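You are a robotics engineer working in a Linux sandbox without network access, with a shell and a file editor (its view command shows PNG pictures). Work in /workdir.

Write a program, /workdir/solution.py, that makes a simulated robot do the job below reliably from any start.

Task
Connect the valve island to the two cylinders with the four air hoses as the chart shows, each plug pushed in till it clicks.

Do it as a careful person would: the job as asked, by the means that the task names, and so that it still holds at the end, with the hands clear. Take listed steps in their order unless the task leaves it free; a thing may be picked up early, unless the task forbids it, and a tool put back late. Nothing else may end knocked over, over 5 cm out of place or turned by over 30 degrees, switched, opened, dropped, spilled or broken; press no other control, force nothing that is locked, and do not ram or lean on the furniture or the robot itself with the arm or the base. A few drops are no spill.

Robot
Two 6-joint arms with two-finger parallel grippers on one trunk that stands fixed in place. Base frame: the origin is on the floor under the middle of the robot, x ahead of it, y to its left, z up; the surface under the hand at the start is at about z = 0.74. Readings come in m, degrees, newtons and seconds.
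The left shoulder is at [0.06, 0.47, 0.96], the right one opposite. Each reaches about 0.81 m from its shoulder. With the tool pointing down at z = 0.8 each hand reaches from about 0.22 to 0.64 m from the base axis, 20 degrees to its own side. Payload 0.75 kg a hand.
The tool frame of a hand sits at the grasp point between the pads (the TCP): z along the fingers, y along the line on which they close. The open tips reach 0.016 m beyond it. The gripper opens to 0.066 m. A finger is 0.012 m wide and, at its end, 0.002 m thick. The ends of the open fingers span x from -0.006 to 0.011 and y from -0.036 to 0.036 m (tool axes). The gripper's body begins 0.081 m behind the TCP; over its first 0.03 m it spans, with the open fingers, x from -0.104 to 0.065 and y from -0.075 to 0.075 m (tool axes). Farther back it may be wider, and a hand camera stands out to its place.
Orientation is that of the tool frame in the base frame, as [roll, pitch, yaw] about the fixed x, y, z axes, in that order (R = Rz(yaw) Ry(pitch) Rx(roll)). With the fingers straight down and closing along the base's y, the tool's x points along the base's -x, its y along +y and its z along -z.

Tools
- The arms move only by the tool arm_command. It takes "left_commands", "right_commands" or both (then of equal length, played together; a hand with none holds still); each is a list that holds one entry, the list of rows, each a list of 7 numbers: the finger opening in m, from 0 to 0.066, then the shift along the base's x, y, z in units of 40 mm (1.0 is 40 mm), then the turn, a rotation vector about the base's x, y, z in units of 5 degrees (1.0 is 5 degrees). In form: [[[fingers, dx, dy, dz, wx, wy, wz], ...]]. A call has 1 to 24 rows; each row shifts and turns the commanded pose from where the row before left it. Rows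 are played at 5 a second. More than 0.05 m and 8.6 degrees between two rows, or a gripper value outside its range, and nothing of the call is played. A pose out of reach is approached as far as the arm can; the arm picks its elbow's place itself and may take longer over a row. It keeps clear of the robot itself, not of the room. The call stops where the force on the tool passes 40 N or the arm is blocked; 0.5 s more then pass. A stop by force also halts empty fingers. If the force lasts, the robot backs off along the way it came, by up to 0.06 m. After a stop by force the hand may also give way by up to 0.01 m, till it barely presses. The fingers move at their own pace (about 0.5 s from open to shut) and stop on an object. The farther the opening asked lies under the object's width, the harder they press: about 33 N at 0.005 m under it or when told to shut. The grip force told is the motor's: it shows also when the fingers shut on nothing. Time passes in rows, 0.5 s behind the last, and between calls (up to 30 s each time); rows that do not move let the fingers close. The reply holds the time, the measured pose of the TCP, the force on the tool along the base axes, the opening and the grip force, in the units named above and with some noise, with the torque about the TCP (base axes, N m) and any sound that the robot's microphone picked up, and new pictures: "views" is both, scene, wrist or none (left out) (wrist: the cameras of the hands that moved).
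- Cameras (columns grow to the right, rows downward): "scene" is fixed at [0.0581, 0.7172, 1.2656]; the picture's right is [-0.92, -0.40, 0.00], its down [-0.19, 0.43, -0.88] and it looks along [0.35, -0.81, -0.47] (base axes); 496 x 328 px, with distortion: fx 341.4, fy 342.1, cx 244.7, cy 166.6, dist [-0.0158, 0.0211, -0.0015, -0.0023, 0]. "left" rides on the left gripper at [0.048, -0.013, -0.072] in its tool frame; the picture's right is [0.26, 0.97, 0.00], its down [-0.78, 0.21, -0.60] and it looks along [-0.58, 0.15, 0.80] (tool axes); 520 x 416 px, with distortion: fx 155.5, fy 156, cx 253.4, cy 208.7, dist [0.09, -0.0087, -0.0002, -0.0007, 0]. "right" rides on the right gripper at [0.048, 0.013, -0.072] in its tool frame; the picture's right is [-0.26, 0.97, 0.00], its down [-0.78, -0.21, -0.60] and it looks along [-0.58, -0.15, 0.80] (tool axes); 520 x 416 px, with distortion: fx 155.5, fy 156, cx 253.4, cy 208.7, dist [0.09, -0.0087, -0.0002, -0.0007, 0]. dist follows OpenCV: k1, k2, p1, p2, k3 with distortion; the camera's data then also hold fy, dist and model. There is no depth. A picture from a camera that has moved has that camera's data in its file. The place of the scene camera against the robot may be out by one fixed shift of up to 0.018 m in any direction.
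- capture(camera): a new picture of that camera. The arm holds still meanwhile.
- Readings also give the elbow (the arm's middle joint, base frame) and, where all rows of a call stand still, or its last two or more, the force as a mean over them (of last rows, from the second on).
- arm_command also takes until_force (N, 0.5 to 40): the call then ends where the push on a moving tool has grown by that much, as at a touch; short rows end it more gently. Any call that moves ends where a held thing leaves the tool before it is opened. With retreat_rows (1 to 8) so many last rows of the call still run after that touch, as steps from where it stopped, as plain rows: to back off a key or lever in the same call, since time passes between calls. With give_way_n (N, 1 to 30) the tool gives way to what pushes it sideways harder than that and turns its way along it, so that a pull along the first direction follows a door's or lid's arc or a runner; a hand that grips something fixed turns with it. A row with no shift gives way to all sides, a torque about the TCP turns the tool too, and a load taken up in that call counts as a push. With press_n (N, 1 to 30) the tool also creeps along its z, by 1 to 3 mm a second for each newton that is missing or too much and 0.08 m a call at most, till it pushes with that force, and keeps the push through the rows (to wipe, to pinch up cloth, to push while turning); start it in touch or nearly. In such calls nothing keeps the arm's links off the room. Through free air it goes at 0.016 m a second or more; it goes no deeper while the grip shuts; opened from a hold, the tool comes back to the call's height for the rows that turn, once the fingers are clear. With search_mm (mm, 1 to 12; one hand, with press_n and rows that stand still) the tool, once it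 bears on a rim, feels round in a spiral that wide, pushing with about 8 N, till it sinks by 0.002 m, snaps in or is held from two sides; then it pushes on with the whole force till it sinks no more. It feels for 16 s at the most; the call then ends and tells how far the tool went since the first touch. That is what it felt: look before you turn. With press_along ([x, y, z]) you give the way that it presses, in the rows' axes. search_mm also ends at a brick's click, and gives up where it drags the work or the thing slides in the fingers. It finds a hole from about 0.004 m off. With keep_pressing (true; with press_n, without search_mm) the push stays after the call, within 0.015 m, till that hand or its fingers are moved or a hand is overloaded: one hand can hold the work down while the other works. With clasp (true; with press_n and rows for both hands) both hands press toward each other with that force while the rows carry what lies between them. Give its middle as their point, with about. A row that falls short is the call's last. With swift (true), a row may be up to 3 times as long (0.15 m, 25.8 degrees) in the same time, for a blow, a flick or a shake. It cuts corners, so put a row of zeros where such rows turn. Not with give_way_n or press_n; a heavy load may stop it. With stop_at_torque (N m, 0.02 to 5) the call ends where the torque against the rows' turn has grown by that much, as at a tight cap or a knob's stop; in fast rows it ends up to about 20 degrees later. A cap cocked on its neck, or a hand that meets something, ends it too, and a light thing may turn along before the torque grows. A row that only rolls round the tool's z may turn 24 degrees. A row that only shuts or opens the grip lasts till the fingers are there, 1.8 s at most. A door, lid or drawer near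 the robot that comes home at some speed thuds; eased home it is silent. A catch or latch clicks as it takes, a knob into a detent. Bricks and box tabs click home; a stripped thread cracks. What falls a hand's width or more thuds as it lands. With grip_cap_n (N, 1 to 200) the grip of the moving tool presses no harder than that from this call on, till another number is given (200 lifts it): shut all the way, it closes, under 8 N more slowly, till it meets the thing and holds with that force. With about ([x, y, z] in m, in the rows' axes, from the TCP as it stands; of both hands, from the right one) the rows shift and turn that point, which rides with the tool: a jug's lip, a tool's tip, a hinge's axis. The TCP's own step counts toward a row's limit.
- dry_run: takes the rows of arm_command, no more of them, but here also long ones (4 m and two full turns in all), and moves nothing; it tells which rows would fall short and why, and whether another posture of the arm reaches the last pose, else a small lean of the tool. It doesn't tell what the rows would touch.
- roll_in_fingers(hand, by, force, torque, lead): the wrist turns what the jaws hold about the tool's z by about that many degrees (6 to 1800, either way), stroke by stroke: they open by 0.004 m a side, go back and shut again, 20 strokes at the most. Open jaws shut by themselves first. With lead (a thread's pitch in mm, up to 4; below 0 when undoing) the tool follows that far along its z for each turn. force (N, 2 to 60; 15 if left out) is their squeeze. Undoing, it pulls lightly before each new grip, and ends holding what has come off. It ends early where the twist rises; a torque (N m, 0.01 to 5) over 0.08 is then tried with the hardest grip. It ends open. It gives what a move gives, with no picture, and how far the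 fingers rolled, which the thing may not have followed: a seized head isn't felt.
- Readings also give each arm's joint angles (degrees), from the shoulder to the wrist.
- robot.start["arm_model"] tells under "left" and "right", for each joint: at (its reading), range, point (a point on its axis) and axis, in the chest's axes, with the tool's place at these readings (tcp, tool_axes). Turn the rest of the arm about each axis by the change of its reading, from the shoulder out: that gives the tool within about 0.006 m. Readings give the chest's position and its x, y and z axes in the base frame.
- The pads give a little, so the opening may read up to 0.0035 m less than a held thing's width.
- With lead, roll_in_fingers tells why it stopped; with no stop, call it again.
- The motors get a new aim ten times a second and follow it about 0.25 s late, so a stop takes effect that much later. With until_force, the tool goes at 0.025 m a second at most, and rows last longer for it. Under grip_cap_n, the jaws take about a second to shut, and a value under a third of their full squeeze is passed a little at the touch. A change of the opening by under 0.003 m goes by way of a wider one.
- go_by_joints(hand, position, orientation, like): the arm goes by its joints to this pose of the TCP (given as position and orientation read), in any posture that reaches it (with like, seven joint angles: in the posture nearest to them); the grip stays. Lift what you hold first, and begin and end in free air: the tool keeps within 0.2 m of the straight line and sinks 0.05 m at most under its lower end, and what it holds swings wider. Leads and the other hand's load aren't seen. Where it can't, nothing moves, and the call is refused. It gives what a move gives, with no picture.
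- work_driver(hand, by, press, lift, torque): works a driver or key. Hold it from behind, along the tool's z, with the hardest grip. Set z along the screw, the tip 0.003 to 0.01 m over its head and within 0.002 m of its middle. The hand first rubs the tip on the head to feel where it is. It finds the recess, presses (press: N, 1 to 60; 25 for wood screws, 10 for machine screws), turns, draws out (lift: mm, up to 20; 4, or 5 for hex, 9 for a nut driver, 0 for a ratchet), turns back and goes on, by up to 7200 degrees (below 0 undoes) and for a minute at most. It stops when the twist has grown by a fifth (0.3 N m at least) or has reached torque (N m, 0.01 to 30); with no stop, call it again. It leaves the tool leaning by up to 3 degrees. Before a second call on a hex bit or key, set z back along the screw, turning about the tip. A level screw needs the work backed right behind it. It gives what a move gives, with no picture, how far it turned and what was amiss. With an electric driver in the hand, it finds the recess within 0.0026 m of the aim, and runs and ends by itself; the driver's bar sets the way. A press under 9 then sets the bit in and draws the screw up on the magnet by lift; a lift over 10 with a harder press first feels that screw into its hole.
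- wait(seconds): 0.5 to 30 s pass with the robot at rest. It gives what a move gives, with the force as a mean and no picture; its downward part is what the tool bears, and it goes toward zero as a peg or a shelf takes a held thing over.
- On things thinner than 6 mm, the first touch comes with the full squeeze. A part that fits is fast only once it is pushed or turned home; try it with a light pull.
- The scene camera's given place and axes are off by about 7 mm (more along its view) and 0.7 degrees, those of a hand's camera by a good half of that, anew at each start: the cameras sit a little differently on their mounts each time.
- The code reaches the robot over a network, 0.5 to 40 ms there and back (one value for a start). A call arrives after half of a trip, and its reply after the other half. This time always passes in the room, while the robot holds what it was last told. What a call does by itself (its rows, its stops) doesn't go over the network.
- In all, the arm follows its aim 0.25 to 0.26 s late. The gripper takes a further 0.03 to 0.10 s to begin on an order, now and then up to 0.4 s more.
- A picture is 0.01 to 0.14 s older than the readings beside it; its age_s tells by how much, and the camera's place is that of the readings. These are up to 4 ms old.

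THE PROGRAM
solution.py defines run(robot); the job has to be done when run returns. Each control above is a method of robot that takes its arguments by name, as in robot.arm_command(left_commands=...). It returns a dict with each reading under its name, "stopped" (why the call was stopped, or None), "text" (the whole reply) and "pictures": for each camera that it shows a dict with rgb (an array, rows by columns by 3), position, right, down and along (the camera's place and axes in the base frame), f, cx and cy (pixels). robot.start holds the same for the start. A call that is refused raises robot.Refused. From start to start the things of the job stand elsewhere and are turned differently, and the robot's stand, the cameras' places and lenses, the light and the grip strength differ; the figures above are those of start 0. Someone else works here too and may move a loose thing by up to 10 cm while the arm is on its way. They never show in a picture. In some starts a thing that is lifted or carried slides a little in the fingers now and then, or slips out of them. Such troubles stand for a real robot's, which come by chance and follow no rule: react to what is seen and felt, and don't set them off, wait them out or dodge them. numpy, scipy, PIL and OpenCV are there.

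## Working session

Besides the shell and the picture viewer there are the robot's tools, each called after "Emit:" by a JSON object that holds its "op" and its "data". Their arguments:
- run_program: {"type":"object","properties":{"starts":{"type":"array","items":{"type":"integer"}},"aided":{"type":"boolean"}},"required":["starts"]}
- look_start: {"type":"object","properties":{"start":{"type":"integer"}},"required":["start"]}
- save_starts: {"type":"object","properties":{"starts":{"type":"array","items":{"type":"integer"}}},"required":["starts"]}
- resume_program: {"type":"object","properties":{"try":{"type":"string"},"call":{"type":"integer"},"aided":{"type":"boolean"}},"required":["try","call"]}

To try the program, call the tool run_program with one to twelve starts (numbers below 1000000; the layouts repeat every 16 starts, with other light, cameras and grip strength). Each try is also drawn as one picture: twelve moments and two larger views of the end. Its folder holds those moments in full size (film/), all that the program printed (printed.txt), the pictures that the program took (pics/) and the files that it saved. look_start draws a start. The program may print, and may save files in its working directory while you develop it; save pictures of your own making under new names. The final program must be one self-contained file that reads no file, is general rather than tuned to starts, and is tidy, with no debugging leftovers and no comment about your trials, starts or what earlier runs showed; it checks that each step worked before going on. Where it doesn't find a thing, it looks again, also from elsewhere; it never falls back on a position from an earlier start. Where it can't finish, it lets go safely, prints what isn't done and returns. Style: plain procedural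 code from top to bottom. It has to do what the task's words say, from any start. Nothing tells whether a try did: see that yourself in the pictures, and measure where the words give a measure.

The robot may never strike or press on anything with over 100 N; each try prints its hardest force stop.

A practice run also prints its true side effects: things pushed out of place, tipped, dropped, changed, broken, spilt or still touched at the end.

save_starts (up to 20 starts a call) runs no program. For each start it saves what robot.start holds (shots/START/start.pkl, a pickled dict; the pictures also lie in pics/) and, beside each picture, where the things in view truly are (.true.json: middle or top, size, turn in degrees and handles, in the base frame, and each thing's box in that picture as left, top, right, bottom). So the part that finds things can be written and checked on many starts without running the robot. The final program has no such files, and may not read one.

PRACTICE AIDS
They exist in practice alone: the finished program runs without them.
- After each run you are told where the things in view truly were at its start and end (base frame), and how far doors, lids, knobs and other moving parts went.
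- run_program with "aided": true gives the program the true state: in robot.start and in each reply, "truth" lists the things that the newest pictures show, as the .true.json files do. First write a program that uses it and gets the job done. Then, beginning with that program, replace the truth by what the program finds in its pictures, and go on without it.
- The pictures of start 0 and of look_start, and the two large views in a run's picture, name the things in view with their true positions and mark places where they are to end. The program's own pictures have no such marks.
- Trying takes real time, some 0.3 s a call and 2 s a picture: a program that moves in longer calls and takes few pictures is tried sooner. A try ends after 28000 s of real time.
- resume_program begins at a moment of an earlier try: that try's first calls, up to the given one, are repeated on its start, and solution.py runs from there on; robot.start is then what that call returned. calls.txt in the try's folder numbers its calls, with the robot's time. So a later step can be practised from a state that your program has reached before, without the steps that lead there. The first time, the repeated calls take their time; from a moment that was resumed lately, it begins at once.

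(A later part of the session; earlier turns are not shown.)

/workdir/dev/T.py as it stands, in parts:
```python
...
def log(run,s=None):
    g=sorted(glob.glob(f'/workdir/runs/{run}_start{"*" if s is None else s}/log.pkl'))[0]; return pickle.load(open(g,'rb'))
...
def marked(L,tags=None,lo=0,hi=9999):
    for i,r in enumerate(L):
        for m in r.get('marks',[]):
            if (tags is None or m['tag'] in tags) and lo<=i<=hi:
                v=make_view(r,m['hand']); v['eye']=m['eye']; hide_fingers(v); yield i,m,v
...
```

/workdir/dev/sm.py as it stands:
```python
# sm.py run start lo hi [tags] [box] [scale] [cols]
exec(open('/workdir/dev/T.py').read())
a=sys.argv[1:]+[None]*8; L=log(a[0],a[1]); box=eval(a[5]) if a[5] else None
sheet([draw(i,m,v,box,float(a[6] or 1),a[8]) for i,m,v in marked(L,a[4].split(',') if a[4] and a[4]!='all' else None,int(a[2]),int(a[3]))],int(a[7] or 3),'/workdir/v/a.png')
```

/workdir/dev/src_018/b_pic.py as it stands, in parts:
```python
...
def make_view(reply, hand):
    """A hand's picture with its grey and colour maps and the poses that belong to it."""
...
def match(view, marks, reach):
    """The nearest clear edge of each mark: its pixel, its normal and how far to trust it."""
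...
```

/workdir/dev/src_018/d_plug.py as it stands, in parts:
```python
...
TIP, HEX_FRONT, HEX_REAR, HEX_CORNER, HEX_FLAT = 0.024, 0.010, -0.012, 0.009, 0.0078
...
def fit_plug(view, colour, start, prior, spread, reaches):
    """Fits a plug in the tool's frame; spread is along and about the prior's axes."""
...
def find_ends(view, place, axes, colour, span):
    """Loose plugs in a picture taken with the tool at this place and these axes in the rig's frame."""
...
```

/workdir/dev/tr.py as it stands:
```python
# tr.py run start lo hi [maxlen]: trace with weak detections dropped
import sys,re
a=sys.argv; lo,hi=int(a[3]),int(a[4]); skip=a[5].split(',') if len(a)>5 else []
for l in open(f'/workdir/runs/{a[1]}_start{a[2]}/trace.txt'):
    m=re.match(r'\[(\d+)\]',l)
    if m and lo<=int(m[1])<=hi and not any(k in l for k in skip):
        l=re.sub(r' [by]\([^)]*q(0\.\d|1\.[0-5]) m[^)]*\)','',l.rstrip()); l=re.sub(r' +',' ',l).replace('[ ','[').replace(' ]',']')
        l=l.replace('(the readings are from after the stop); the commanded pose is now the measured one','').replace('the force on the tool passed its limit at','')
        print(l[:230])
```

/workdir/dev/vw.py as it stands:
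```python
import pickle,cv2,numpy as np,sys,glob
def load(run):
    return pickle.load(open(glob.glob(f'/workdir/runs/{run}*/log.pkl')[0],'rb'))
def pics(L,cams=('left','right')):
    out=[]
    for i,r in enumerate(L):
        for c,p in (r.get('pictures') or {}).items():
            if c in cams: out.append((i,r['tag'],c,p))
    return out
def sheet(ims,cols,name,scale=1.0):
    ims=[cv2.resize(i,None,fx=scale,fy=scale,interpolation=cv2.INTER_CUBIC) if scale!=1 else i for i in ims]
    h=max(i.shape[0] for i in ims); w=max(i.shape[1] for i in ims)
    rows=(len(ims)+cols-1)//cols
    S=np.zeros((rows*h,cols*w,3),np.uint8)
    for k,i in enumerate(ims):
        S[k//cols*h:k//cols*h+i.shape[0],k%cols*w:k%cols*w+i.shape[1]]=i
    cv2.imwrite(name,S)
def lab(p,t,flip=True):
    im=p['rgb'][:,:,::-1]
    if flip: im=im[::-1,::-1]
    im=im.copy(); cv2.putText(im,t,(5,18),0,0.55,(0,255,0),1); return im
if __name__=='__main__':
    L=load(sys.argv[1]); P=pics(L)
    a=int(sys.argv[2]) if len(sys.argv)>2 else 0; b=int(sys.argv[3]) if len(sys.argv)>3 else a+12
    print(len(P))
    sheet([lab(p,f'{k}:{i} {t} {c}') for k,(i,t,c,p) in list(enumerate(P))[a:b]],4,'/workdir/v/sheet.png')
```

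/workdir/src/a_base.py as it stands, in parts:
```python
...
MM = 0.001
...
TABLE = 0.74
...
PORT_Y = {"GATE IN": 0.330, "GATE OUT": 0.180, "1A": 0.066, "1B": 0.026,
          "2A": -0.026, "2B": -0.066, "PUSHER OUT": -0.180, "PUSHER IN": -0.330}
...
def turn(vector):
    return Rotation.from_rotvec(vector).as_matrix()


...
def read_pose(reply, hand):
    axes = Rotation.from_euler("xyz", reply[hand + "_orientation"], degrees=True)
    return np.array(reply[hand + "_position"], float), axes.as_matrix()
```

```bash
cd /workdir; cat > dev/ss.py <<'E'
# ss.py run start[,start..] [filter] [cols]: scene snapshots
import sys,glob,cv2,numpy as np
sys.path.insert(0,'/workdir/dev')
from vw import sheet
a=sys.argv[1:]+['','']
ims=[]
for s in a[1].split(','):
    for f in sorted(glob.glob(f'/workdir/runs/{a[0]}_start{s}/s_*.png')):
        if any(k in f.split('/')[-1] for k in a[2].split(',')):
            im=cv2.imread(f)[60:,40:400]; im=(255*(im/255.)**0.75).astype(np.uint8)
            cv2.putText(im,s+' '+f.split('/')[-1][2:-4],(4,14),0,.45,(0,255,255),1); ims.append(im)
sheet(ims,int(a[3] or 4),'/workdir/v/b.png')
E
python dev/ss.py 020 0,8; python dev/sm.py 020 0 124 140 ends "(0,0,520,300)" 1 3; python dev/tr.py 020 8 0 999 rig,push,touch,seen,ready,down,sees | cut -c1-150
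```

```text
[9] grasped [1. -0. 10.5] off [0.6 -1.7 2.8] 0.0166
[12] drawn 0.41 y(-226 169 7.7 y96 q2.4 m0.7) [array([30., 30.])]
[19] left take yellow [-230.5 170. 7.7] 95.9 room [30. 30.]
[26] grasped [0.1 0. 15.2] off [0.5 0.6 -2.6] 0.0161
[29] left held [-1.8 0.3 16.4] tilt 23.5 yaw 0.2 roll -11 boot 0.81 metal 0.73 tip 0.94 w 16.1 clear 9.54
[29] FAILED the plug sat badly in the fingers
[45] drawn 0.41 y(-184 175 7.6 y96 q2.2 m0.4) [array([30., 30.])]
[46] left take yellow [-190.6 172.8 7.4] 89.3 room [30. 30.]
[52] grasped [1.3 -0. 10.4] off [-1.5 2. 2.8] 0.0166
[54] FAILED the plug slipped out of the fingers
[55] stopped: stopped in row 2 (left hand): the held thing left the tool; the commanded pose is now the measured one
[64] drawn 0.41 y(-186 178 7.7 y88 q2.5 m0.7) [array([30., 30.])]
[65] left take yellow [-190.1 180.1 7.3] 87.5 room [30. 30.]
[71] grasped [0.2 -0. 10.8] off [-0.4 0.9 2.5] 0.0164
[74] left held [1. 0. 10.3] tilt 23.0 yaw 0.9 roll 1 boot 0.73 metal 0.71 tip 0.73 w 16.4 clear 4.58
[74] try 1B 0 0 roll -0
[87] RESULT 1B
[94] left take blue [-140.9 366.9 7.4] 95.5 room [30. 30.]
[102] grasped [-1.1 0. 11.3] off [0.7 -0.5 2.2] 0.0164
[105] drawn 0.41 b(-97 -169 7.6 y-78 q2.5 m0.6) [array([30., 30.])]
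[118] grasped [-2.3 -0. 11.6] off [1.2 2. 3.] 0.0164
[121] FAILED the plug slipped out of the fingers
[132] left take blue [-83.9 300.3 7.2] 99.2 room [30. 26.8]
[140] grasped [0.4 -0. 10.8] off [-1. 0.8 2.2] 0.0166
[144] drawn 0.41 b(-53 -154 7.7 y-77 q2.5 m0.7) b(-84 -96 7.6 y-63 q2.3 m0.6) [array([30., 30.]), array([13.8, 30.])]
[157] grasped [-1. -0. 11.2] off [2.5 1.8 2.9] 0.0166
[160] try 2A 0 0 roll 10
[177] RESULT 2A
[184] left take yellow [-47.9 324.9 7.3] 89.2 room [30. 30.]
[191] grasped [-0.1 -0. 12.8] off [-1.3 0.4 2.2] 0.0164
[194] drawn 0.41 y(-131 -178 7.6 y-95 q2.5 m0.7) [array([30., 30.])]
[209] grasped [-0.8 0. 11.1] off [-0.5 0.2 2.5] 0.0166
[212] try 2B 0 0 roll 0
[228] try 2B 0 0.8 roll 0
[244] RESULT 2B
[257] grasped [-0.7 0. 15.6] off [-0.7 0.1 5.4] 0.0161
[260] drawn 0.41 b(-138 176 7.7 y99 q2.5 m0.6) [array([30. , 8.9])]
[262] drawn 0.44 b(-147 141 7.8 y101 q2.4 m0.6) [array([30. , 10.3])]
[264] drawn 0.47 b(-154 110 7.8 y102 q2.5 m0.7) [array([24. , 10.7])]
[271] left take blue [-160. 113.1 8.1] 103 room [23.7 10.4]
[278] grasped [-0.4 -0. 11.] off [1.1 0.5 1.9] 0.0164
[281] left held [4.3 -0. 9.7] tilt 29.5 yaw -0.1 roll 6 boot 0.56 metal 0.59 tip 0.00 w 16.4 clear 0.984
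[281] try 1A 0 0 roll -0
[293] left held [2.8 0.1 11.2] tilt 28.5 yaw -0.1 roll 9 boot 0.68 metal 0.64 tip 0.00 w 16.4 clear 3.04
[293] try 1A 0 0.8 roll -0
[308] left held [0.6 0.2 13.2] tilt 14.9 yaw 1.2 roll 31 boot 0.77 metal 0.48 tip 0.53 w 14.6 clear 2.37
[308] try 1A 0 -1 roll -0
[325] left held [3.5 0. 12.9] tilt 22.6 yaw -0.5 roll 29 boot 0.61 metal 0.65 tip 1.18 w 14.6 clear 3.27
[325] try 1A 1.2 0 roll -0
[343] left held [0.5 0.2 14.5] tilt 16.8 yaw 0.9 roll 29 boot 0.81 metal 0.43 tip 0.74 w 14.3 clear 4.49
[343] FAILED the plug sat badly in the fingers
```

View /workdir/v/b.png

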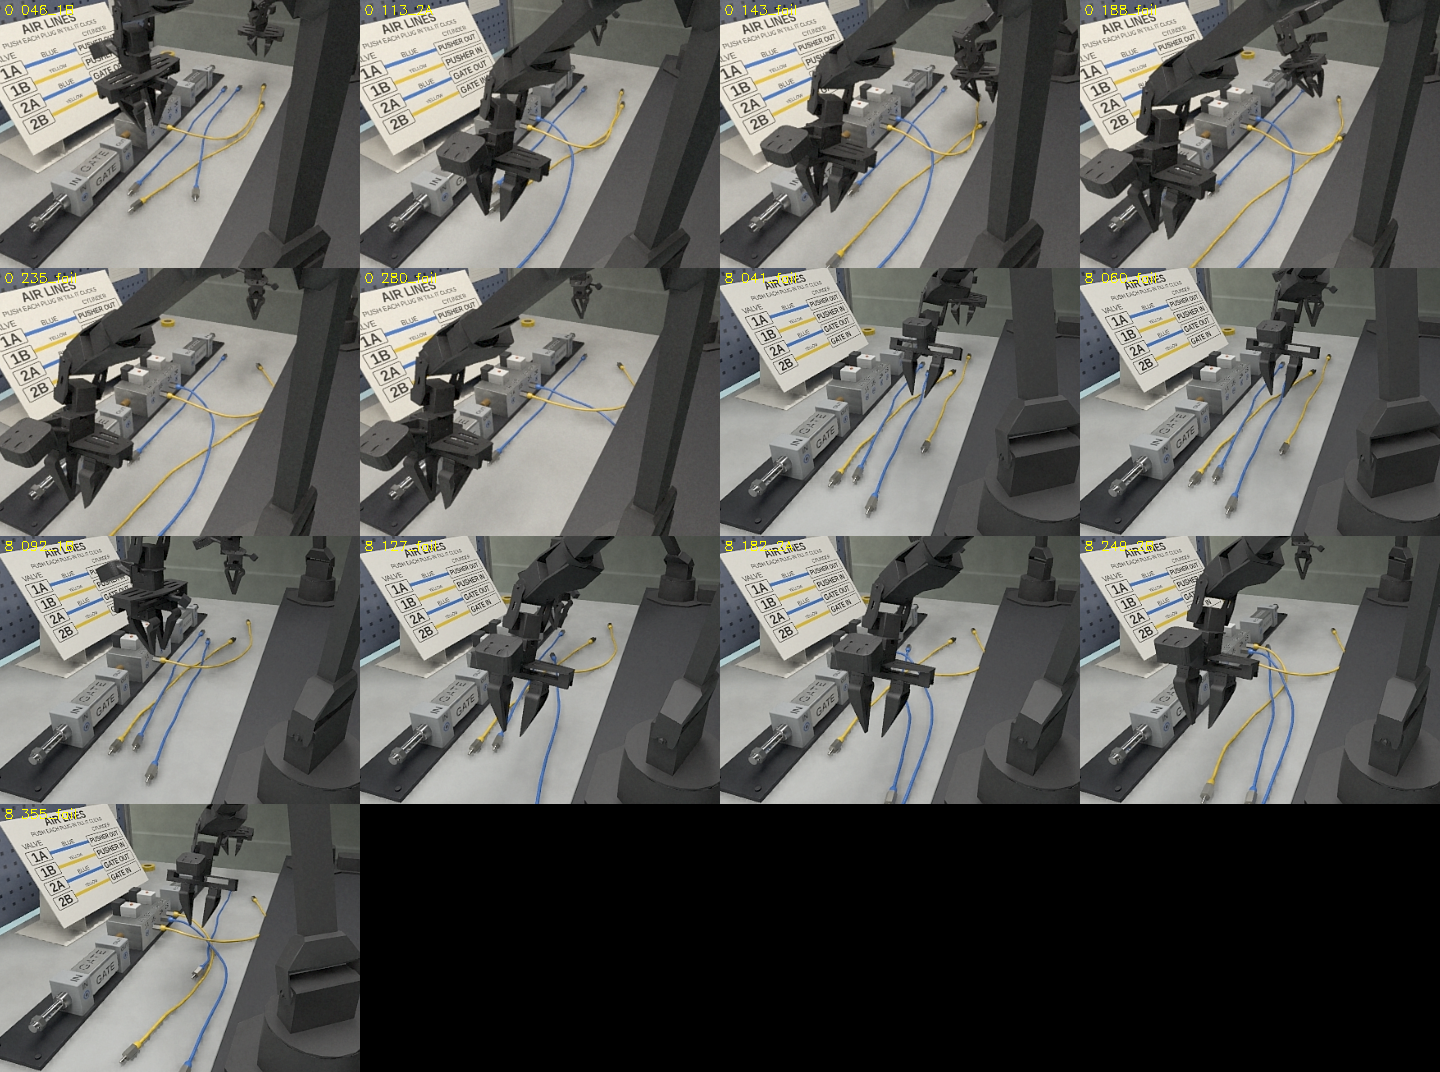

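View /workdir/v/a.png

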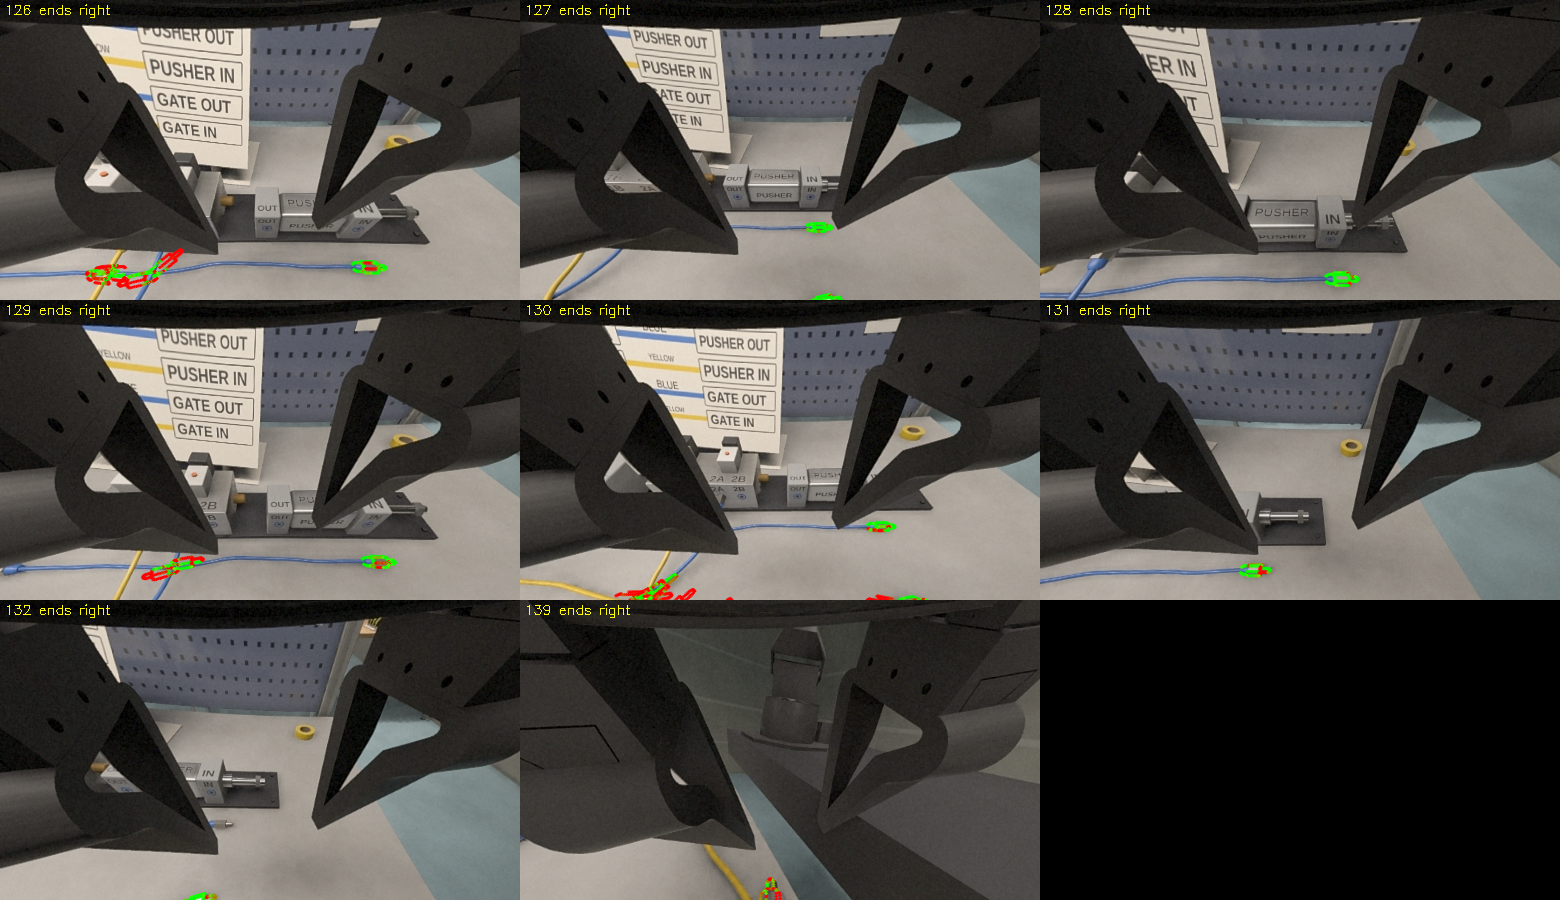

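```bash
cd /workdir; cat > dev/t20.py <<'E'
exec(open('/workdir/dev/T.py').read())
import re
def close_cases(run,starts):
    for s in starts:
        L=log(run,s); tr=open(f'/workdir/runs/{run}_start{s}/trace.txt').read().splitlines()
        for k,l in enumerate(tr):
            m=re.match(r'\[(\d+)\]\s+down \[(.*?)\] F\[(.*?)\]',l)
            if not m: continue
            n=int(m[1]); t=[x for x in tr[:k] if ' take ' in x][-1]; colour=t.split()[3]; at=np.array(re.search(r'take \w+ \[(.*?)\]',t)[1].split(),float)*MM
            i,mk,v=list(marked(L,['ends'],n-8,n))[-1]
            yield s,n,i,mk,v,colour,at,np.array(m[2].split(),float),np.array(m[3].split(),float),L
if __name__=='__main__':
  rows=[]
  for s,n,i,mk,v,colour,at,off,F,L in close_cases('020',(0,1,2,5,8,13)):
    place,axes=mk['now']
    es=[e for e in find_ends(v,place,axes,colour,0.07) if np.linalg.norm((e['at']-at)[:2])<0.013 and e['quality']>1.7]
    if not es: continue
    e=min(es,key=lambda e:np.linalg.norm(e['at']-at)); true=e['at'][2]/MM+off[2]
    eye=place+axes@v['eye']; res=[]
    for dz in (-8,-4,0,4,8,12):
        p=eye+(e['at']-eye)*(HEX_FLAT+dz*MM-eye[2])/(e['at'][2]-eye[2])
        g=((p-place)@axes, axes.T@turn(e['yaw']*Z))
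        f=fit_plug(v,colour,g,g,[0.005,0.005,0.008,0.02,0.02,0.2],(3,2,1.5,1.5))
        res.append((f['boot']+f['metal'],(place+axes@f['pose'][0])[2]/MM))
    b=max(res); rows.append((e['at'][2]/MM,b[1],true))
    print(s,n,mk['hand'][0],colour[0],(at[:2]/MM).round(),'old %.1f new %.1f true %.1f Fz %d'%(*rows[-1],F[2]),'|',' '.join('%.1f:%.2f'%(z,q) for q,z in res))
  r=np.array(rows); print('old',(r[:,0]-r[:,2]).mean(),(r[:,0]-r[:,2]).std(),'new',(r[:,1]-r[:,2]).mean(),(r[:,1]-r[:,2]).std(),'none',(7.8-r[:,2]).mean(),r[:,2].std())
E
python dev/t20.py
```

```text
0 7 r y [-254. -188.] old 12.5 new 15.0 true 14.4 Fz 20 | 12.1:1.37 13.9:1.57 14.7:1.65 14.9:1.65 15.0:1.66 15.1:1.65
0 24 l y [-146.  175.] old 7.7 new 7.3 true 7.2 Fz 7 | 0.4:1.25 7.5:1.21 7.7:1.18 7.9:1.21 7.3:1.36 13.1:0.92
0 53 l b [-176.  196.] old 4.4 new 4.5 true 4.4 Fz 15 | 4.2:1.50 4.3:1.54 4.4:1.55 4.5:1.56 5.8:1.48 22.1:0.46
0 70 r b [-131. -170.] old 12.3 new 12.9 true 12.4 Fz 12 | 11.7:1.39 12.7:1.45 12.9:1.47 13.1:1.47 13.2:1.47 13.4:1.46
0 121 l y [-76. 280.] old 6.2 new 6.2 true 5.5 Fz 13 | 6.1:1.72 6.2:1.79 6.3:1.77 6.4:1.74 6.8:1.79 14.6:0.94
0 157 l y [-112.  414.] old 6.0 new 5.9 true 5.3 Fz 18 | 5.8:1.70 5.9:1.70 6.0:1.70 6.1:1.69 6.8:1.64 7.7:1.50
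0 198 l y [-112.  474.] old 6.1 new 6.2 true 5.2 Fz 25 | 6.0:1.69 6.0:1.69 6.1:1.70 6.2:1.70 6.2:1.73 7.1:1.60
0 243 l y [-110.  474.] old 6.4 new 6.4 true 5.3 Fz 25 | 6.2:1.73 6.3:1.73 6.4:1.74 6.4:1.74 6.5:1.73 7.1:1.64
1 10 r y [-194. -246.] old 12.4 new 13.0 true 13.9 Fz 18 | 9.5:1.13 12.7:1.58 12.9:1.58 13.0:1.58 13.1:1.58 13.2:1.58
1 26 l y [-213.  171.] old 3.7 new 1.1 true 0.5 Fz 6 | 0.5:1.62 1.0:1.63 1.1:1.65 4.2:1.32 15.3:0.88 19.0:0.81
1 56 l b [-161.  323.] old 4.9 new 4.9 true 5.0 Fz 19 | 4.5:1.58 4.6:1.59 4.8:1.59 4.9:1.59 7.7:1.40 8.4:1.32
1 74 r b [-152. -172.] old 8.7 new 12.8 true 13.7 Fz 21 | 5.2:0.94 10.4:1.13 12.8:1.56 12.9:1.56 13.0:1.55 13.2:1.55
1 105 r y [-114. -202.] old 12.3 new 12.7 true 13.5 Fz 15 | 12.2:1.58 12.5:1.58 12.6:1.59 12.7:1.59 12.7:1.59 12.8:1.58
1 135 r b [ -37. -383.] old 7.8 new 9.3 true 10.0 Fz 22 | 8.9:1.61 9.1:1.61 9.3:1.61 9.4:1.60 9.6:1.60 9.8:1.60
1 151 l b [-54. 172.] old 5.3 new 5.4 true 5.0 Fz 7 | 4.9:1.70 5.1:1.70 5.2:1.70 5.4:1.70 8.4:1.57 8.6:1.55
1 179 l b [-194.  434.] old 5.2 new 5.2 true 5.4 Fz 35 | 4.9:1.63 5.2:1.66 5.4:1.65 5.5:1.66 6.3:1.58 7.0:1.52
1 213 r b [-114. -423.] old 9.4 new 10.6 true 11.6 Fz 28 | 4.4:0.99 9.8:1.35 10.1:1.35 10.4:1.35 10.6:1.35 10.8:1.35
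1 249 r y [-221. -355.] old 8.5 new 12.8 true 13.2 Fz 5 | 5.0:0.79 8.1:0.96 10.4:1.12 12.8:1.49 13.0:1.49 13.1:1.49
1 273 r y [-189. -365.] old 7.5 new 12.6 true 12.8 Fz -4 | 0.3:0.81 4.5:0.88 11.2:1.07 12.4:1.33 12.6:1.34 12.7:1.33
1 345 r y [-184. -373.] old 9.8 new 12.9 true 12.9 Fz 7 | 0.0:0.70 9.2:0.97 11.2:1.08 12.6:1.14 12.9:1.33 13.1:1.33
1 402 l y [-64. 404.] old 6.6 new 7.1 true 7.2 Fz 23 | 6.3:1.62 7.1:1.79 7.3:1.75 7.4:1.78 7.5:1.78 7.7:1.77
2 13 r y [-232. -364.] old 9.5 new 10.2 true 11.4 Fz 26 | 9.5:1.59 9.9:1.67 10.0:1.67 10.1:1.67 10.2:1.67 10.2:1.67
2 30 l y [-196.  171.] old 12.5 new 13.5 true 15.4 Fz 21 | 0.1:1.03 12.6:1.52 13.5:1.53 13.7:1.50 13.9:1.47 14.0:1.47
2 64 l b [-159.  307.] old 11.8 new 12.1 true 14.6 Fz 28 | 6.4:1.03 11.8:1.50 11.9:1.53 12.1:1.54 12.3:1.53 12.8:1.48
2 80 r b [-157. -168.] old 9.7 new 9.7 true 12.0 Fz 14 | 9.7:1.65 9.7:1.65 9.8:1.65 9.9:1.65 10.0:1.65 10.1:1.64
2 113 l y [-39. 423.] old 9.4 new 9.7 true 13.2 Fz 18 | 5.6:1.35 9.4:1.64 9.5:1.64 9.7:1.65 11.3:1.43 12.0:1.37
2 131 r y [-114. -162.] old 9.8 new 9.8 true 12.0 Fz 9 | 9.8:1.63 9.8:1.63 9.9:1.63 10.0:1.63 10.1:1.63 10.2:1.63
2 163 r b [ -56. -265.] old 8.8 new 10.0 true 12.4 Fz 13 | 7.0:1.06 9.6:1.50 9.7:1.50 9.7:1.50 9.8:1.50 10.0:1.50
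2 184 l b [-134.  110.] old 7.2 new 13.6 true 15.8 Fz 25 | 5.5:0.98 6.4:1.01 7.3:1.02 10.3:1.07 13.6:1.38 20.7:1.04
2 222 l b [-131.  149.] old 8.5 new 21.3 true 14.5 Fz 24 | 1.2:0.69 7.8:0.79 9.1:0.80 10.3:0.81 16.0:0.77 21.3:0.96
2 251 l b [-127.  147.] old 13.7 new 13.8 true 14.5 Fz 14 | 4.6:0.98 13.8:1.61 14.0:1.59 14.2:1.59 14.8:1.59 15.2:1.61
2 287 l b [-201.  415.] old 9.9 new 11.7 true 14.7 Fz 9 | 7.0:1.19 7.3:1.22 7.7:1.22 11.5:1.42 11.7:1.43 12.3:1.39
5 7 r y [-188. -220.] old 11.7 new 12.0 true 13.4 Fz 12 | 11.6:1.70 11.8:1.71 11.9:1.71 12.0:1.71 12.2:1.71 12.3:1.71
5 24 l y [-214.  166.] old 11.8 new 12.5 true 14.3 Fz 22 | 2.3:0.80 12.0:1.34 12.2:1.35 12.5:1.36 12.7:1.36 16.5:1.11
5 148 l y [-187.  165.] old 11.6 new 12.1 true 14.2 Fz 19 | 0.6:1.05 11.6:1.49 11.8:1.53 12.1:1.53 12.5:1.52 13.3:1.32
5 184 l b [-170.  280.] old 12.4 new 13.2 true 14.1 Fz 24 | -1.6:0.94 12.5:1.48 12.7:1.49 12.9:1.49 13.1:1.50 13.2:1.50
5 200 r b [-170. -168.] old 11.6 new 11.9 true 12.4 Fz 8 | 11.6:1.66 11.8:1.68 11.9:1.68 12.0:1.67 12.2:1.67 12.3:1.67
5 234 l y [-50. 286.] old 11.2 new 11.9 true 13.7 Fz 15 | 2.9:0.96 11.3:1.51 11.5:1.50 11.7:1.52 11.9:1.52 15.9:1.15
5 251 r y [ -98. -162.] old 11.6 new 11.8 true 12.0 Fz 10 | 11.5:1.68 11.6:1.68 11.7:1.68 11.8:1.68 11.9:1.68 12.0:1.68
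5 287 r b [ -62. -351.] old 9.5 new 9.7 true 10.4 Fz 11 | 9.4:1.69 9.5:1.69 9.7:1.69 9.8:1.69 9.9:1.69 10.1:1.69
5 318 l b [-154.  130.] old 12.0 new 12.4 true 18.5 Fz 22 | 1.4:0.93 12.1:1.32 12.4:1.33 13.2:1.32 14.2:1.31 16.9:1.17
5 345 l b [-153.  151.] old 11.6 new 13.3 true 14.0 Fz 18 | 3.9:0.81 11.0:1.33 11.7:1.35 12.4:1.35 13.3:1.36 15.3:1.28
5 378 l b [-204.  398.] old 5.3 new 13.7 true 14.3 Fz 5 | 3.2:0.91 4.4:0.93 5.4:0.94 9.9:0.96 13.7:1.02 16.8:1.00
5 402 l b [-191.  408.] old 8.6 new 13.6 true 13.9 Fz 6 | 4.7:1.00 5.4:1.01 11.1:1.03 13.6:1.27 14.0:1.25 14.3:1.25
8 7 r y [-206. -323.] old 11.9 new 12.6 true 14.6 Fz 27 | 11.9:1.58 12.0:1.59 12.2:1.59 12.3:1.59 12.4:1.59 12.6:1.60
8 24 l y [-230.  170.] old 6.2 new 5.7 true 3.3 Fz 7 | -5.6:1.19 5.7:1.21 6.2:1.20 6.9:1.18 12.0:1.14 21.9:0.75
8 50 l y [-191.  173.] old 2.5 new 1.8 true 5.1 Fz 26 | 1.4:1.45 1.8:1.46 3.6:1.28 7.5:1.20 8.3:1.15 20.4:0.46
8 69 l y [-190.  180.] old 2.9 new 2.4 true 5.2 Fz 24 | 2.2:1.42 2.4:1.43 3.5:1.35 7.4:1.23 7.9:1.17 19.8:0.46
8 100 l b [-141.  367.] old 4.2 new 3.8 true 6.1 Fz 31 | 3.8:1.50 3.9:1.49 4.0:1.47 4.7:1.38 9.1:1.04 15.9:0.64
8 116 r b [ -94. -174.] old 10.0 new 10.6 true 13.0 Fz 13 | 9.9:1.43 10.1:1.43 10.3:1.43 10.4:1.44 10.6:1.44 10.7:1.43
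8 138 l b [-84. 300.] old 4.4 new 3.9 true 6.1 Fz 21 | 3.9:1.48 4.1:1.47 4.1:1.47 4.5:1.45 7.9:1.16 9.1:1.06
8 155 r b [ -68. -100.] old 9.3 new 9.7 true 12.2 Fz 9 | 9.2:1.65 9.5:1.66 9.7:1.66 9.9:1.65 10.2:1.64 10.4:1.63
8 189 l y [-48. 325.] old 5.3 new 4.9 true 6.8 Fz 24 | 4.9:1.54 5.0:1.53 5.2:1.53 9.1:1.31 9.4:1.31 9.7:1.26
8 207 r y [-129. -180.] old 10.3 new 11.4 true 12.9 Fz 15 | 10.1:1.52 10.7:1.55 10.9:1.55 11.1:1.56 11.3:1.56 11.4:1.56
8 255 r b [ -36. -153.] old 8.9 new 11.3 true 14.1 Fz 18 | 6.1:1.15 7.2:1.19 11.3:1.50 11.5:1.50 11.7:1.50 11.9:1.50
8 276 l b [-160.  113.] old 8.2 new 8.3 true 9.1 Fz 14 | 7.5:1.21 7.8:1.22 8.3:1.25 8.8:1.24 11.9:1.04 19.1:0.80
13 8 r y [-203. -260.] old 7.2 new 7.9 true 9.0 Fz 21 | 7.4:1.69 7.5:1.69 7.6:1.69 7.7:1.69 7.8:1.69 7.9:1.69
13 26 l y [-214.  178.] old 12.2 new 12.5 true 12.5 Fz 15 | -2.5:0.91 12.1:1.51 12.4:1.52 12.5:1.52 12.5:1.52 13.9:1.32
13 95 l y [-186.  178.] old 12.1 new 12.4 true 13.5 Fz 14 | -1.9:0.94 6.8:1.07 12.3:1.51 12.4:1.51 12.5:1.51 15.0:1.29
13 145 l y [-187.  180.] old 12.3 new 12.5 true 12.5 Fz 10 | 0.9:0.95 12.3:1.61 12.5:1.63 12.6:1.63 12.7:1.63 13.5:1.45
13 193 l y [-185.  181.] old 12.0 new 11.6 true 12.5 Fz 11 | 0.8:1.00 11.6:1.63 12.1:1.63 12.2:1.63 12.3:1.62 13.4:1.37
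old -2.0540983606557375 2.31626987940948 new -0.9369484301843303 1.6944774044568578 none -3.1606342362416817 3.9306294058821556
```

```bash
cd /workdir; cat > dev/t21.py <<'E'
exec(open('/workdir/dev/T.py').read())
import re
def held_cases(run,starts):
    for s in starts:
        L=log(run,s); tr=open(f'/workdir/runs/{run}_start{s}/trace.txt').read().splitlines()
        last=None; g=None; prior=None
        for k,l in enumerate(tr):
            n=re.match(r'\[(\d+)\]',l)
            if not n: continue
            n=int(n[1])
            if 'grasped' in l: prior=('g',np.array(re.search(r'grasped \[(.*?)\]',l)[1].split(),float)*MM)
            if ' held [' in l:
                last=list(marked(L,['held'],n,n))[0]; lp=prior; prior=('h',last[1]['pose'])
            if ' seen ' in l and 'TRUE' in l and last:
                i,mk,v=list(marked(L,['rig'],n,n))[-1]; r=L[i]; p=read_pose(r,mk['hand'])[0]
                t=min([t for t in r['truth'] if t['name']=='hose plug'],key=lambda t:np.linalg.norm(t['centre']-p))
                y,e=np.radians(t['yaw']),np.radians(t['tilt']-90)
                ax=np.array([-np.sin(y)*np.cos(e),np.cos(y)*np.cos(e),np.sin(e)]); ax*=np.sign(ax[0])
                c=np.array(t['centre'],float); off=np.array([0.465 if c[0]<0.46 else 0.515,round(c[1]-PORT_Y[mk['port']],2),TABLE])
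                hv=make_view(L[last[0]],mk['hand']); hv['eye']=last[1]['eye']
                yield dict(s=s,n=last[0],view=hv,old=last[1],prior=lp,fit=mk['fit'],c=c-off,ax=ax,port=mk['port'],hand=mk['hand']); last=None
def errs(c,pose):
    place,axes=c['fit']; m,f=pose
    return np.r_[(place+axes@(m+TIP*f[:,0])-c['c']-TIP*c['ax'])/MM, np.degrees((axes@f[:,0]-c['ax'])[2])]
if __name__=='__main__':
    C=list(held_cases('020',(0,1,2,5,8,13)))+list(held_cases('018',(0,1,2,8)))
    pickle.dump(C,open('/workdir/dev/held.pkl','wb'))
    for k,c in enumerate(C):
        place,axes=c['fit']; m=axes.T@(c['c']-place); a=axes.T@c['ax']; o=c['old']
        print(k,c['s'],c['n'],c['hand'][0],c['port'],'true',(m/MM).round(1),'%.0f'%np.degrees(np.arcsin(a[2])),'old',(o['pose'][0]/MM).round(1),'%.0f'%np.degrees(np.arcsin(o['pose'][1][2,0])),'err',errs(c,o['pose']).round(1),'tip %.1f'%o['tip'],'w%.1f'%(c['view']['opening']/MM))
E
python dev/t21.py | sed 's/  */ /g; s/\[ /[/g'
```

```text
0 0 29 l 1B true [1.1 0.1 10.8] 22 old [2.2 0.2 10.3] 22 err [-1.2 0.3 0.1 0.1] tip 1.0 w16.5
1 0 75 r 2A true [-0.1 -0.5 10. ] 18 old [1. -0.1 10.1] 21 err [-0.9 2.5 -1.7 -2.7] tip 0.5 w16.5
2 0 91 r 2A true [-0.5 -0.7 10.7] 17 old [0.9 -0.1 9.9] 19 err [-1.6 1.8 -0.5 -2.1] tip 1.3 w16.5
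3 1 31 l 1B true [-1. -0.1 12.5] 20 old [-0.2 0.1 12.4] 20 err [-0.8 0.1 -0.2 0.3] tip 1.7 w16.3
4 1 79 r 2A true [1.3 -0.3 9.2] 19 old [2.7 -0.1 9.3] 19 err [-1.2 0.2 -0.5 0. ] tip 1.2 w16.6
5 1 110 r 2B true [-1.8 -0.1 10.9] 20 old [-0.7 -0. 10.8] 20 err [-1.1 0.1 -0.1 0.4] tip 1.4 w16.6
6 1 156 l 1A true [-2.9 0.4 10.4] 18 old [-1.2 0.1 10.9] 18 err [-1.5 -0.3 -0.8 0.3] tip 1.6 w16.5
7 1 184 l GATE OUT true [0.3 -0.2 10.3] 21 old [1. 0. 10.7] 21 err [-0.6 0.1 -0.6 0.1] tip 1.4 w16.4
8 1 218 r PUSHER OUT true [0.9 -0.6 8.3] 18 old [0.4 -0.2 10.1] 18 err [1. 0.5 -1.5 0.2] tip 1.4 w14.6
9 1 278 r PUSHER IN true [-1.6 -1.2 12.7] 19 old [2.7 -0. 9.6] 17 err [-5. 2. 2.6 2.2] tip 1.2 w14.6
10 1 298 r PUSHER IN true [-1.5 -1.4 12.4] 20 old [3. -0. 9.4] 17 err [-5.1 2.3 2.9 3. ] tip 1.6 w14.6
11 1 350 r PUSHER IN true [0.3 -0.2 10.5] 18 old [3.4 -0.1 9. ] 18 err [-3.5 -0.1 0. -0.9] tip 1.4 w14.4
12 1 374 r PUSHER IN true [-1. -1.4 11.8] 22 old [3.7 -0.1 8.7] 20 err [-5.4 2.6 2.6 2.9] tip 1.4 w14.6
13 1 407 l GATE IN true [1.2 0.4 11. ] 17 old [-0. 0. 10.5] 21 err [1.1 0.4 -0.6 -3.5] tip 1.5 w16.5
14 2 35 l 1B true [-1. 1.2 12.4] 20 old [1.1 0.3 10.6] 23 err [-2.6 -0.9 -0.4 -2.9] tip 1.0 w16.6
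15 2 85 r 2A true [-1.3 -0.7 12. ] 18 old [-0.5 -0.2 10.4] 21 err [-1.3 -0. 0.2 -2.7] tip 0.8 w16.6
16 2 136 r 2B true [-2.3 -1. 12.3] 17 old [-1.4 -0.2 11. ] 19 err [-1.2 1.1 0.2 -1.9] tip 0.7 w16.6
17 2 256 l 1A true [-1.3 1.2 10.8] 15 old [-0.5 0.5 10.8] 17 err [-0.7 0.8 -1.1 -1.9] tip 1.3 w16.6
18 5 29 l 1B true [0.2 0.5 11.2] 18 old [1.6 -0. 10.2] 21 err [-1.6 -0.8 -0.9 -3. ] tip 0.7 w16.5
19 5 46 l 1B true [0.8 -0.5 11.9] 20 old [2.9 -0.2 9.7] 26 err [-2.8 -0.1 -1.6 -6.2] tip 0.4 w16.5
20 5 62 l 1B true [0.2 -0.3 11.1] 19 old [1.3 -0.1 10.6] 22 err [-1.1 0.3 -1.1 -2.8] tip 0.4 w16.5
21 5 77 l 1B true [0.4 -0.1 11.3] 19 old [2.6 -0.1 9.9] 25 err [-2.5 -0.3 -2.2 -6. ] tip 0.2 w16.5
22 5 91 l 1B true [0.4 0.2 11.6] 20 old [1.4 -0.2 11.3] 25 err [-1. -0.4 -2.2 -4.9] tip 0.2 w16.5
23 5 109 l 1B true [0.4 -0.4 11.2] 20 old [1.5 -0.1 11.4] 25 err [-0.8 0.3 -2.3 -4.2] tip 0.5 w16.5
24 5 153 l 1B true [-0. 0.5 10.3] 18 old [1.3 0.1 10.7] 19 err [-1.1 -0.8 -1.1 -0.8] tip 1.2 w16.5
25 5 205 r 2A true [-1. -0.7 10.2] 19 old [0.5 -0.3 10.2] 20 err [-1.3 0.5 -0.4 -0.2] tip 1.5 w16.5
26 5 256 r 2B true [-2.3 -0.5 12.6] 19 old [-1. -0.2 11.2] 20 err [-1.7 -0.1 0.1 -1.8] tip 1.0 w16.5
27 5 350 l 1A true [0.8 0.5 11.5] 17 old [2.2 -0.1 10.6] 19 err [-1.6 -0.5 -0.3 -1.8] tip 1.2 w16.5
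28 5 407 l GATE OUT true [5.3 0.1 8.5] 20 old [5. 0.2 9.4] 21 err [0.6 0.6 -1. -0.9] tip 1.0 w14.5
29 8 74 l 1B true [-0.4 0.2 11.3] 20 old [1. 0. 10.3] 23 err [-1.6 -0. -0.8 -2.8] tip 0.7 w16.4
30 8 160 r 2A true [-0. -0.9 12.1] 20 old [1.2 -0.3 11. ] 18 err [-1.5 2. 1.6 2.2] tip 1.4 w16.1
31 8 212 r 2B true [-0.5 -0.6 10.9] 18 old [1. -0.3 10.2] 21 err [-1.6 -1.5 -0.7 -2.1] tip 1.0 w16.4
32 8 228 r 2B true [-0. -0.6 11.5] 18 old [1.1 -0.3 10.1] 21 err [-1.4 -1.5 -0. -2.1] tip 1.2 w16.4
33 8 281 l 1A true [-0. 0.4 15.9] 23 old [4.3 -0. 9.7] 29 err [-6.6 -0.3 0.7 -6.2] tip 0.0 w16.4
34 8 293 l 1A true [-0. 0.4 16.3] 24 old [2.8 0.1 11.2] 28 err [-4.8 -0.6 1.3 -4.4] tip 0.0 w16.4
35 8 308 l 1A true [0.8 0.2 16.2] 20 old [0.6 0.2 13.2] 15 err [-0.4 1.8 5. 5. ] tip 0.5 w14.6
36 8 325 l 1A true [0.7 0.5 17.4] 19 old [3.5 0. 12.9] 23 err [-4.3 -1.4 1.6 -3.2] tip 1.2 w14.6
37 13 31 l 1B true [-1. -0.4 10.5] 16 old [-0.7 0. 10.7] 17 err [-0.2 0.3 -0.8 -0.9] tip 1.5 w16.8
38 13 48 l 1B true [-0.8 -0. 9.9] 15 old [-0.6 0. 10.3] 16 err [-0.1 -0.2 -0.8 -0.9] tip 1.4 w16.6
39 13 100 l 1B true [-1.8 -0.4 11.4] 14 old [-0.4 0. 11.9] 14 err [-1.3 0.2 -0.9 -0. ] tip 1.5 w16.6
40 13 150 l 1B true [-0. -0.2 10. ] 17 old [-0.2 -0. 10.6] 20 err [0.4 0.2 -1.8 -3. ] tip 0.8 w16.8
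41 13 198 l 1B true [-1.4 0.1 10.2] 12 old [-1. 0.1 11.1] 13 err [-0.2 -0.8 -1. -0.2] tip 1.5 w16.6
42 0 30 r 2A true [0.7 0. 9.5] 14 old [1.5 -0.3 10.1] 14 err [-0.7 -0.7 -0.7 0.2] tip 1.7 w16.5
43 0 54 l GATE OUT true [1.9 0.2 8.2] 15 old [3. 0.1 9. ] 15 err [-0.9 -0.4 -0.9 0.3] tip 1.7 w16.5
44 0 78 l GATE OUT true [2. 0.1 8.9] 16 old [3. 0.2 9. ] 16 err [-0.9 0.1 -0.3 0.1] tip 1.2 w16.5
45 1 33 r 2A true [0.8 -0.2 8.5] 16 old [1.2 -0.2 10.3] 15 err [0.1 0.1 -1.5 0.8] tip 1.7 w16.6
46 1 56 l GATE OUT true [0.7 -0.2 9.7] 15 old [1.9 0.1 9.7] 15 err [-1.2 0.4 -0.3 -0. ] tip 1.5 w16.5
47 2 45 r 2A true [3.2 -0.6 10.5] 15 old [3.6 -0.6 11.4] 15 err [-0.1 0.4 -1. -0.2] tip 1.4 w16.6
48 2 71 r 2A true [3.1 -0.6 11.1] 13 old [3.9 -0.6 10.9] 12 err [-0.8 -0.4 0.1 0.1] tip 1.7 w16.2
49 2 93 r 2A true [3.1 -1.3 11.5] 13 old [4.4 -0.3 10.7] 14 err [-1.4 1.1 0.7 -0.7] tip 1.5 w14.4
50 2 113 r 2A true [3.6 -0.4 11.1] 14 old [4.6 -0.4 10.4] 15 err [-1.2 -0.2 -0.2 -1.3] tip 1.6 w14.4
51 2 142 r 2A true [3.5 -0.7 11. ] 17 old [4.3 -0.4 10.4] 17 err [-0.9 0.5 0.2 -0.5] tip 1.4 w14.4
52 2 369 r 2A true [5.2 -0.8 9.8] 16 old [5.1 -0.5 10.1] 16 err [0.2 0.3 -0.4 -0.5] tip 1.6 w16.6
53 2 396 r 2A true [4.9 -0.4 9.9] 12 old [5.4 -0.6 9.6] 12 err [-0.5 -0.4 -0.2 -0.7] tip 1.6 w16.4
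54 2 413 r 2A true [4.4 -1.1 9.4] 11 old [5.4 -0.6 9.5] 12 err [-1. 0.6 -0.3 -0.6] tip 1.7 w16.4
55 2 433 r 2A true [4.8 -0.6 8.8] 7 old [5.3 -0.6 9.8] 7 err [-0.4 0.5 -1.1 -0.4] tip 1.7 w16.3
56 2 456 r 2A true [4.8 -0.9 9.8] 7 old [5.3 -0.6 9.8] 7 err [-0.4 0.3 -0.2 -0.7] tip 1.7 w16.3
57 8 28 r 2A true [2.8 -0.4 11. ] 17 old [2.6 -0.5 11.8] 17 err [0.5 0.6 -0.3 1. ] tip 1.7 w16.4
58 8 51 l GATE OUT true [2.6 0.6 10.9] 16 old [3.7 0.2 10.5] 18 err [-1.1 1.2 -0.8 -2. ] tip 1.4 w16.4
```

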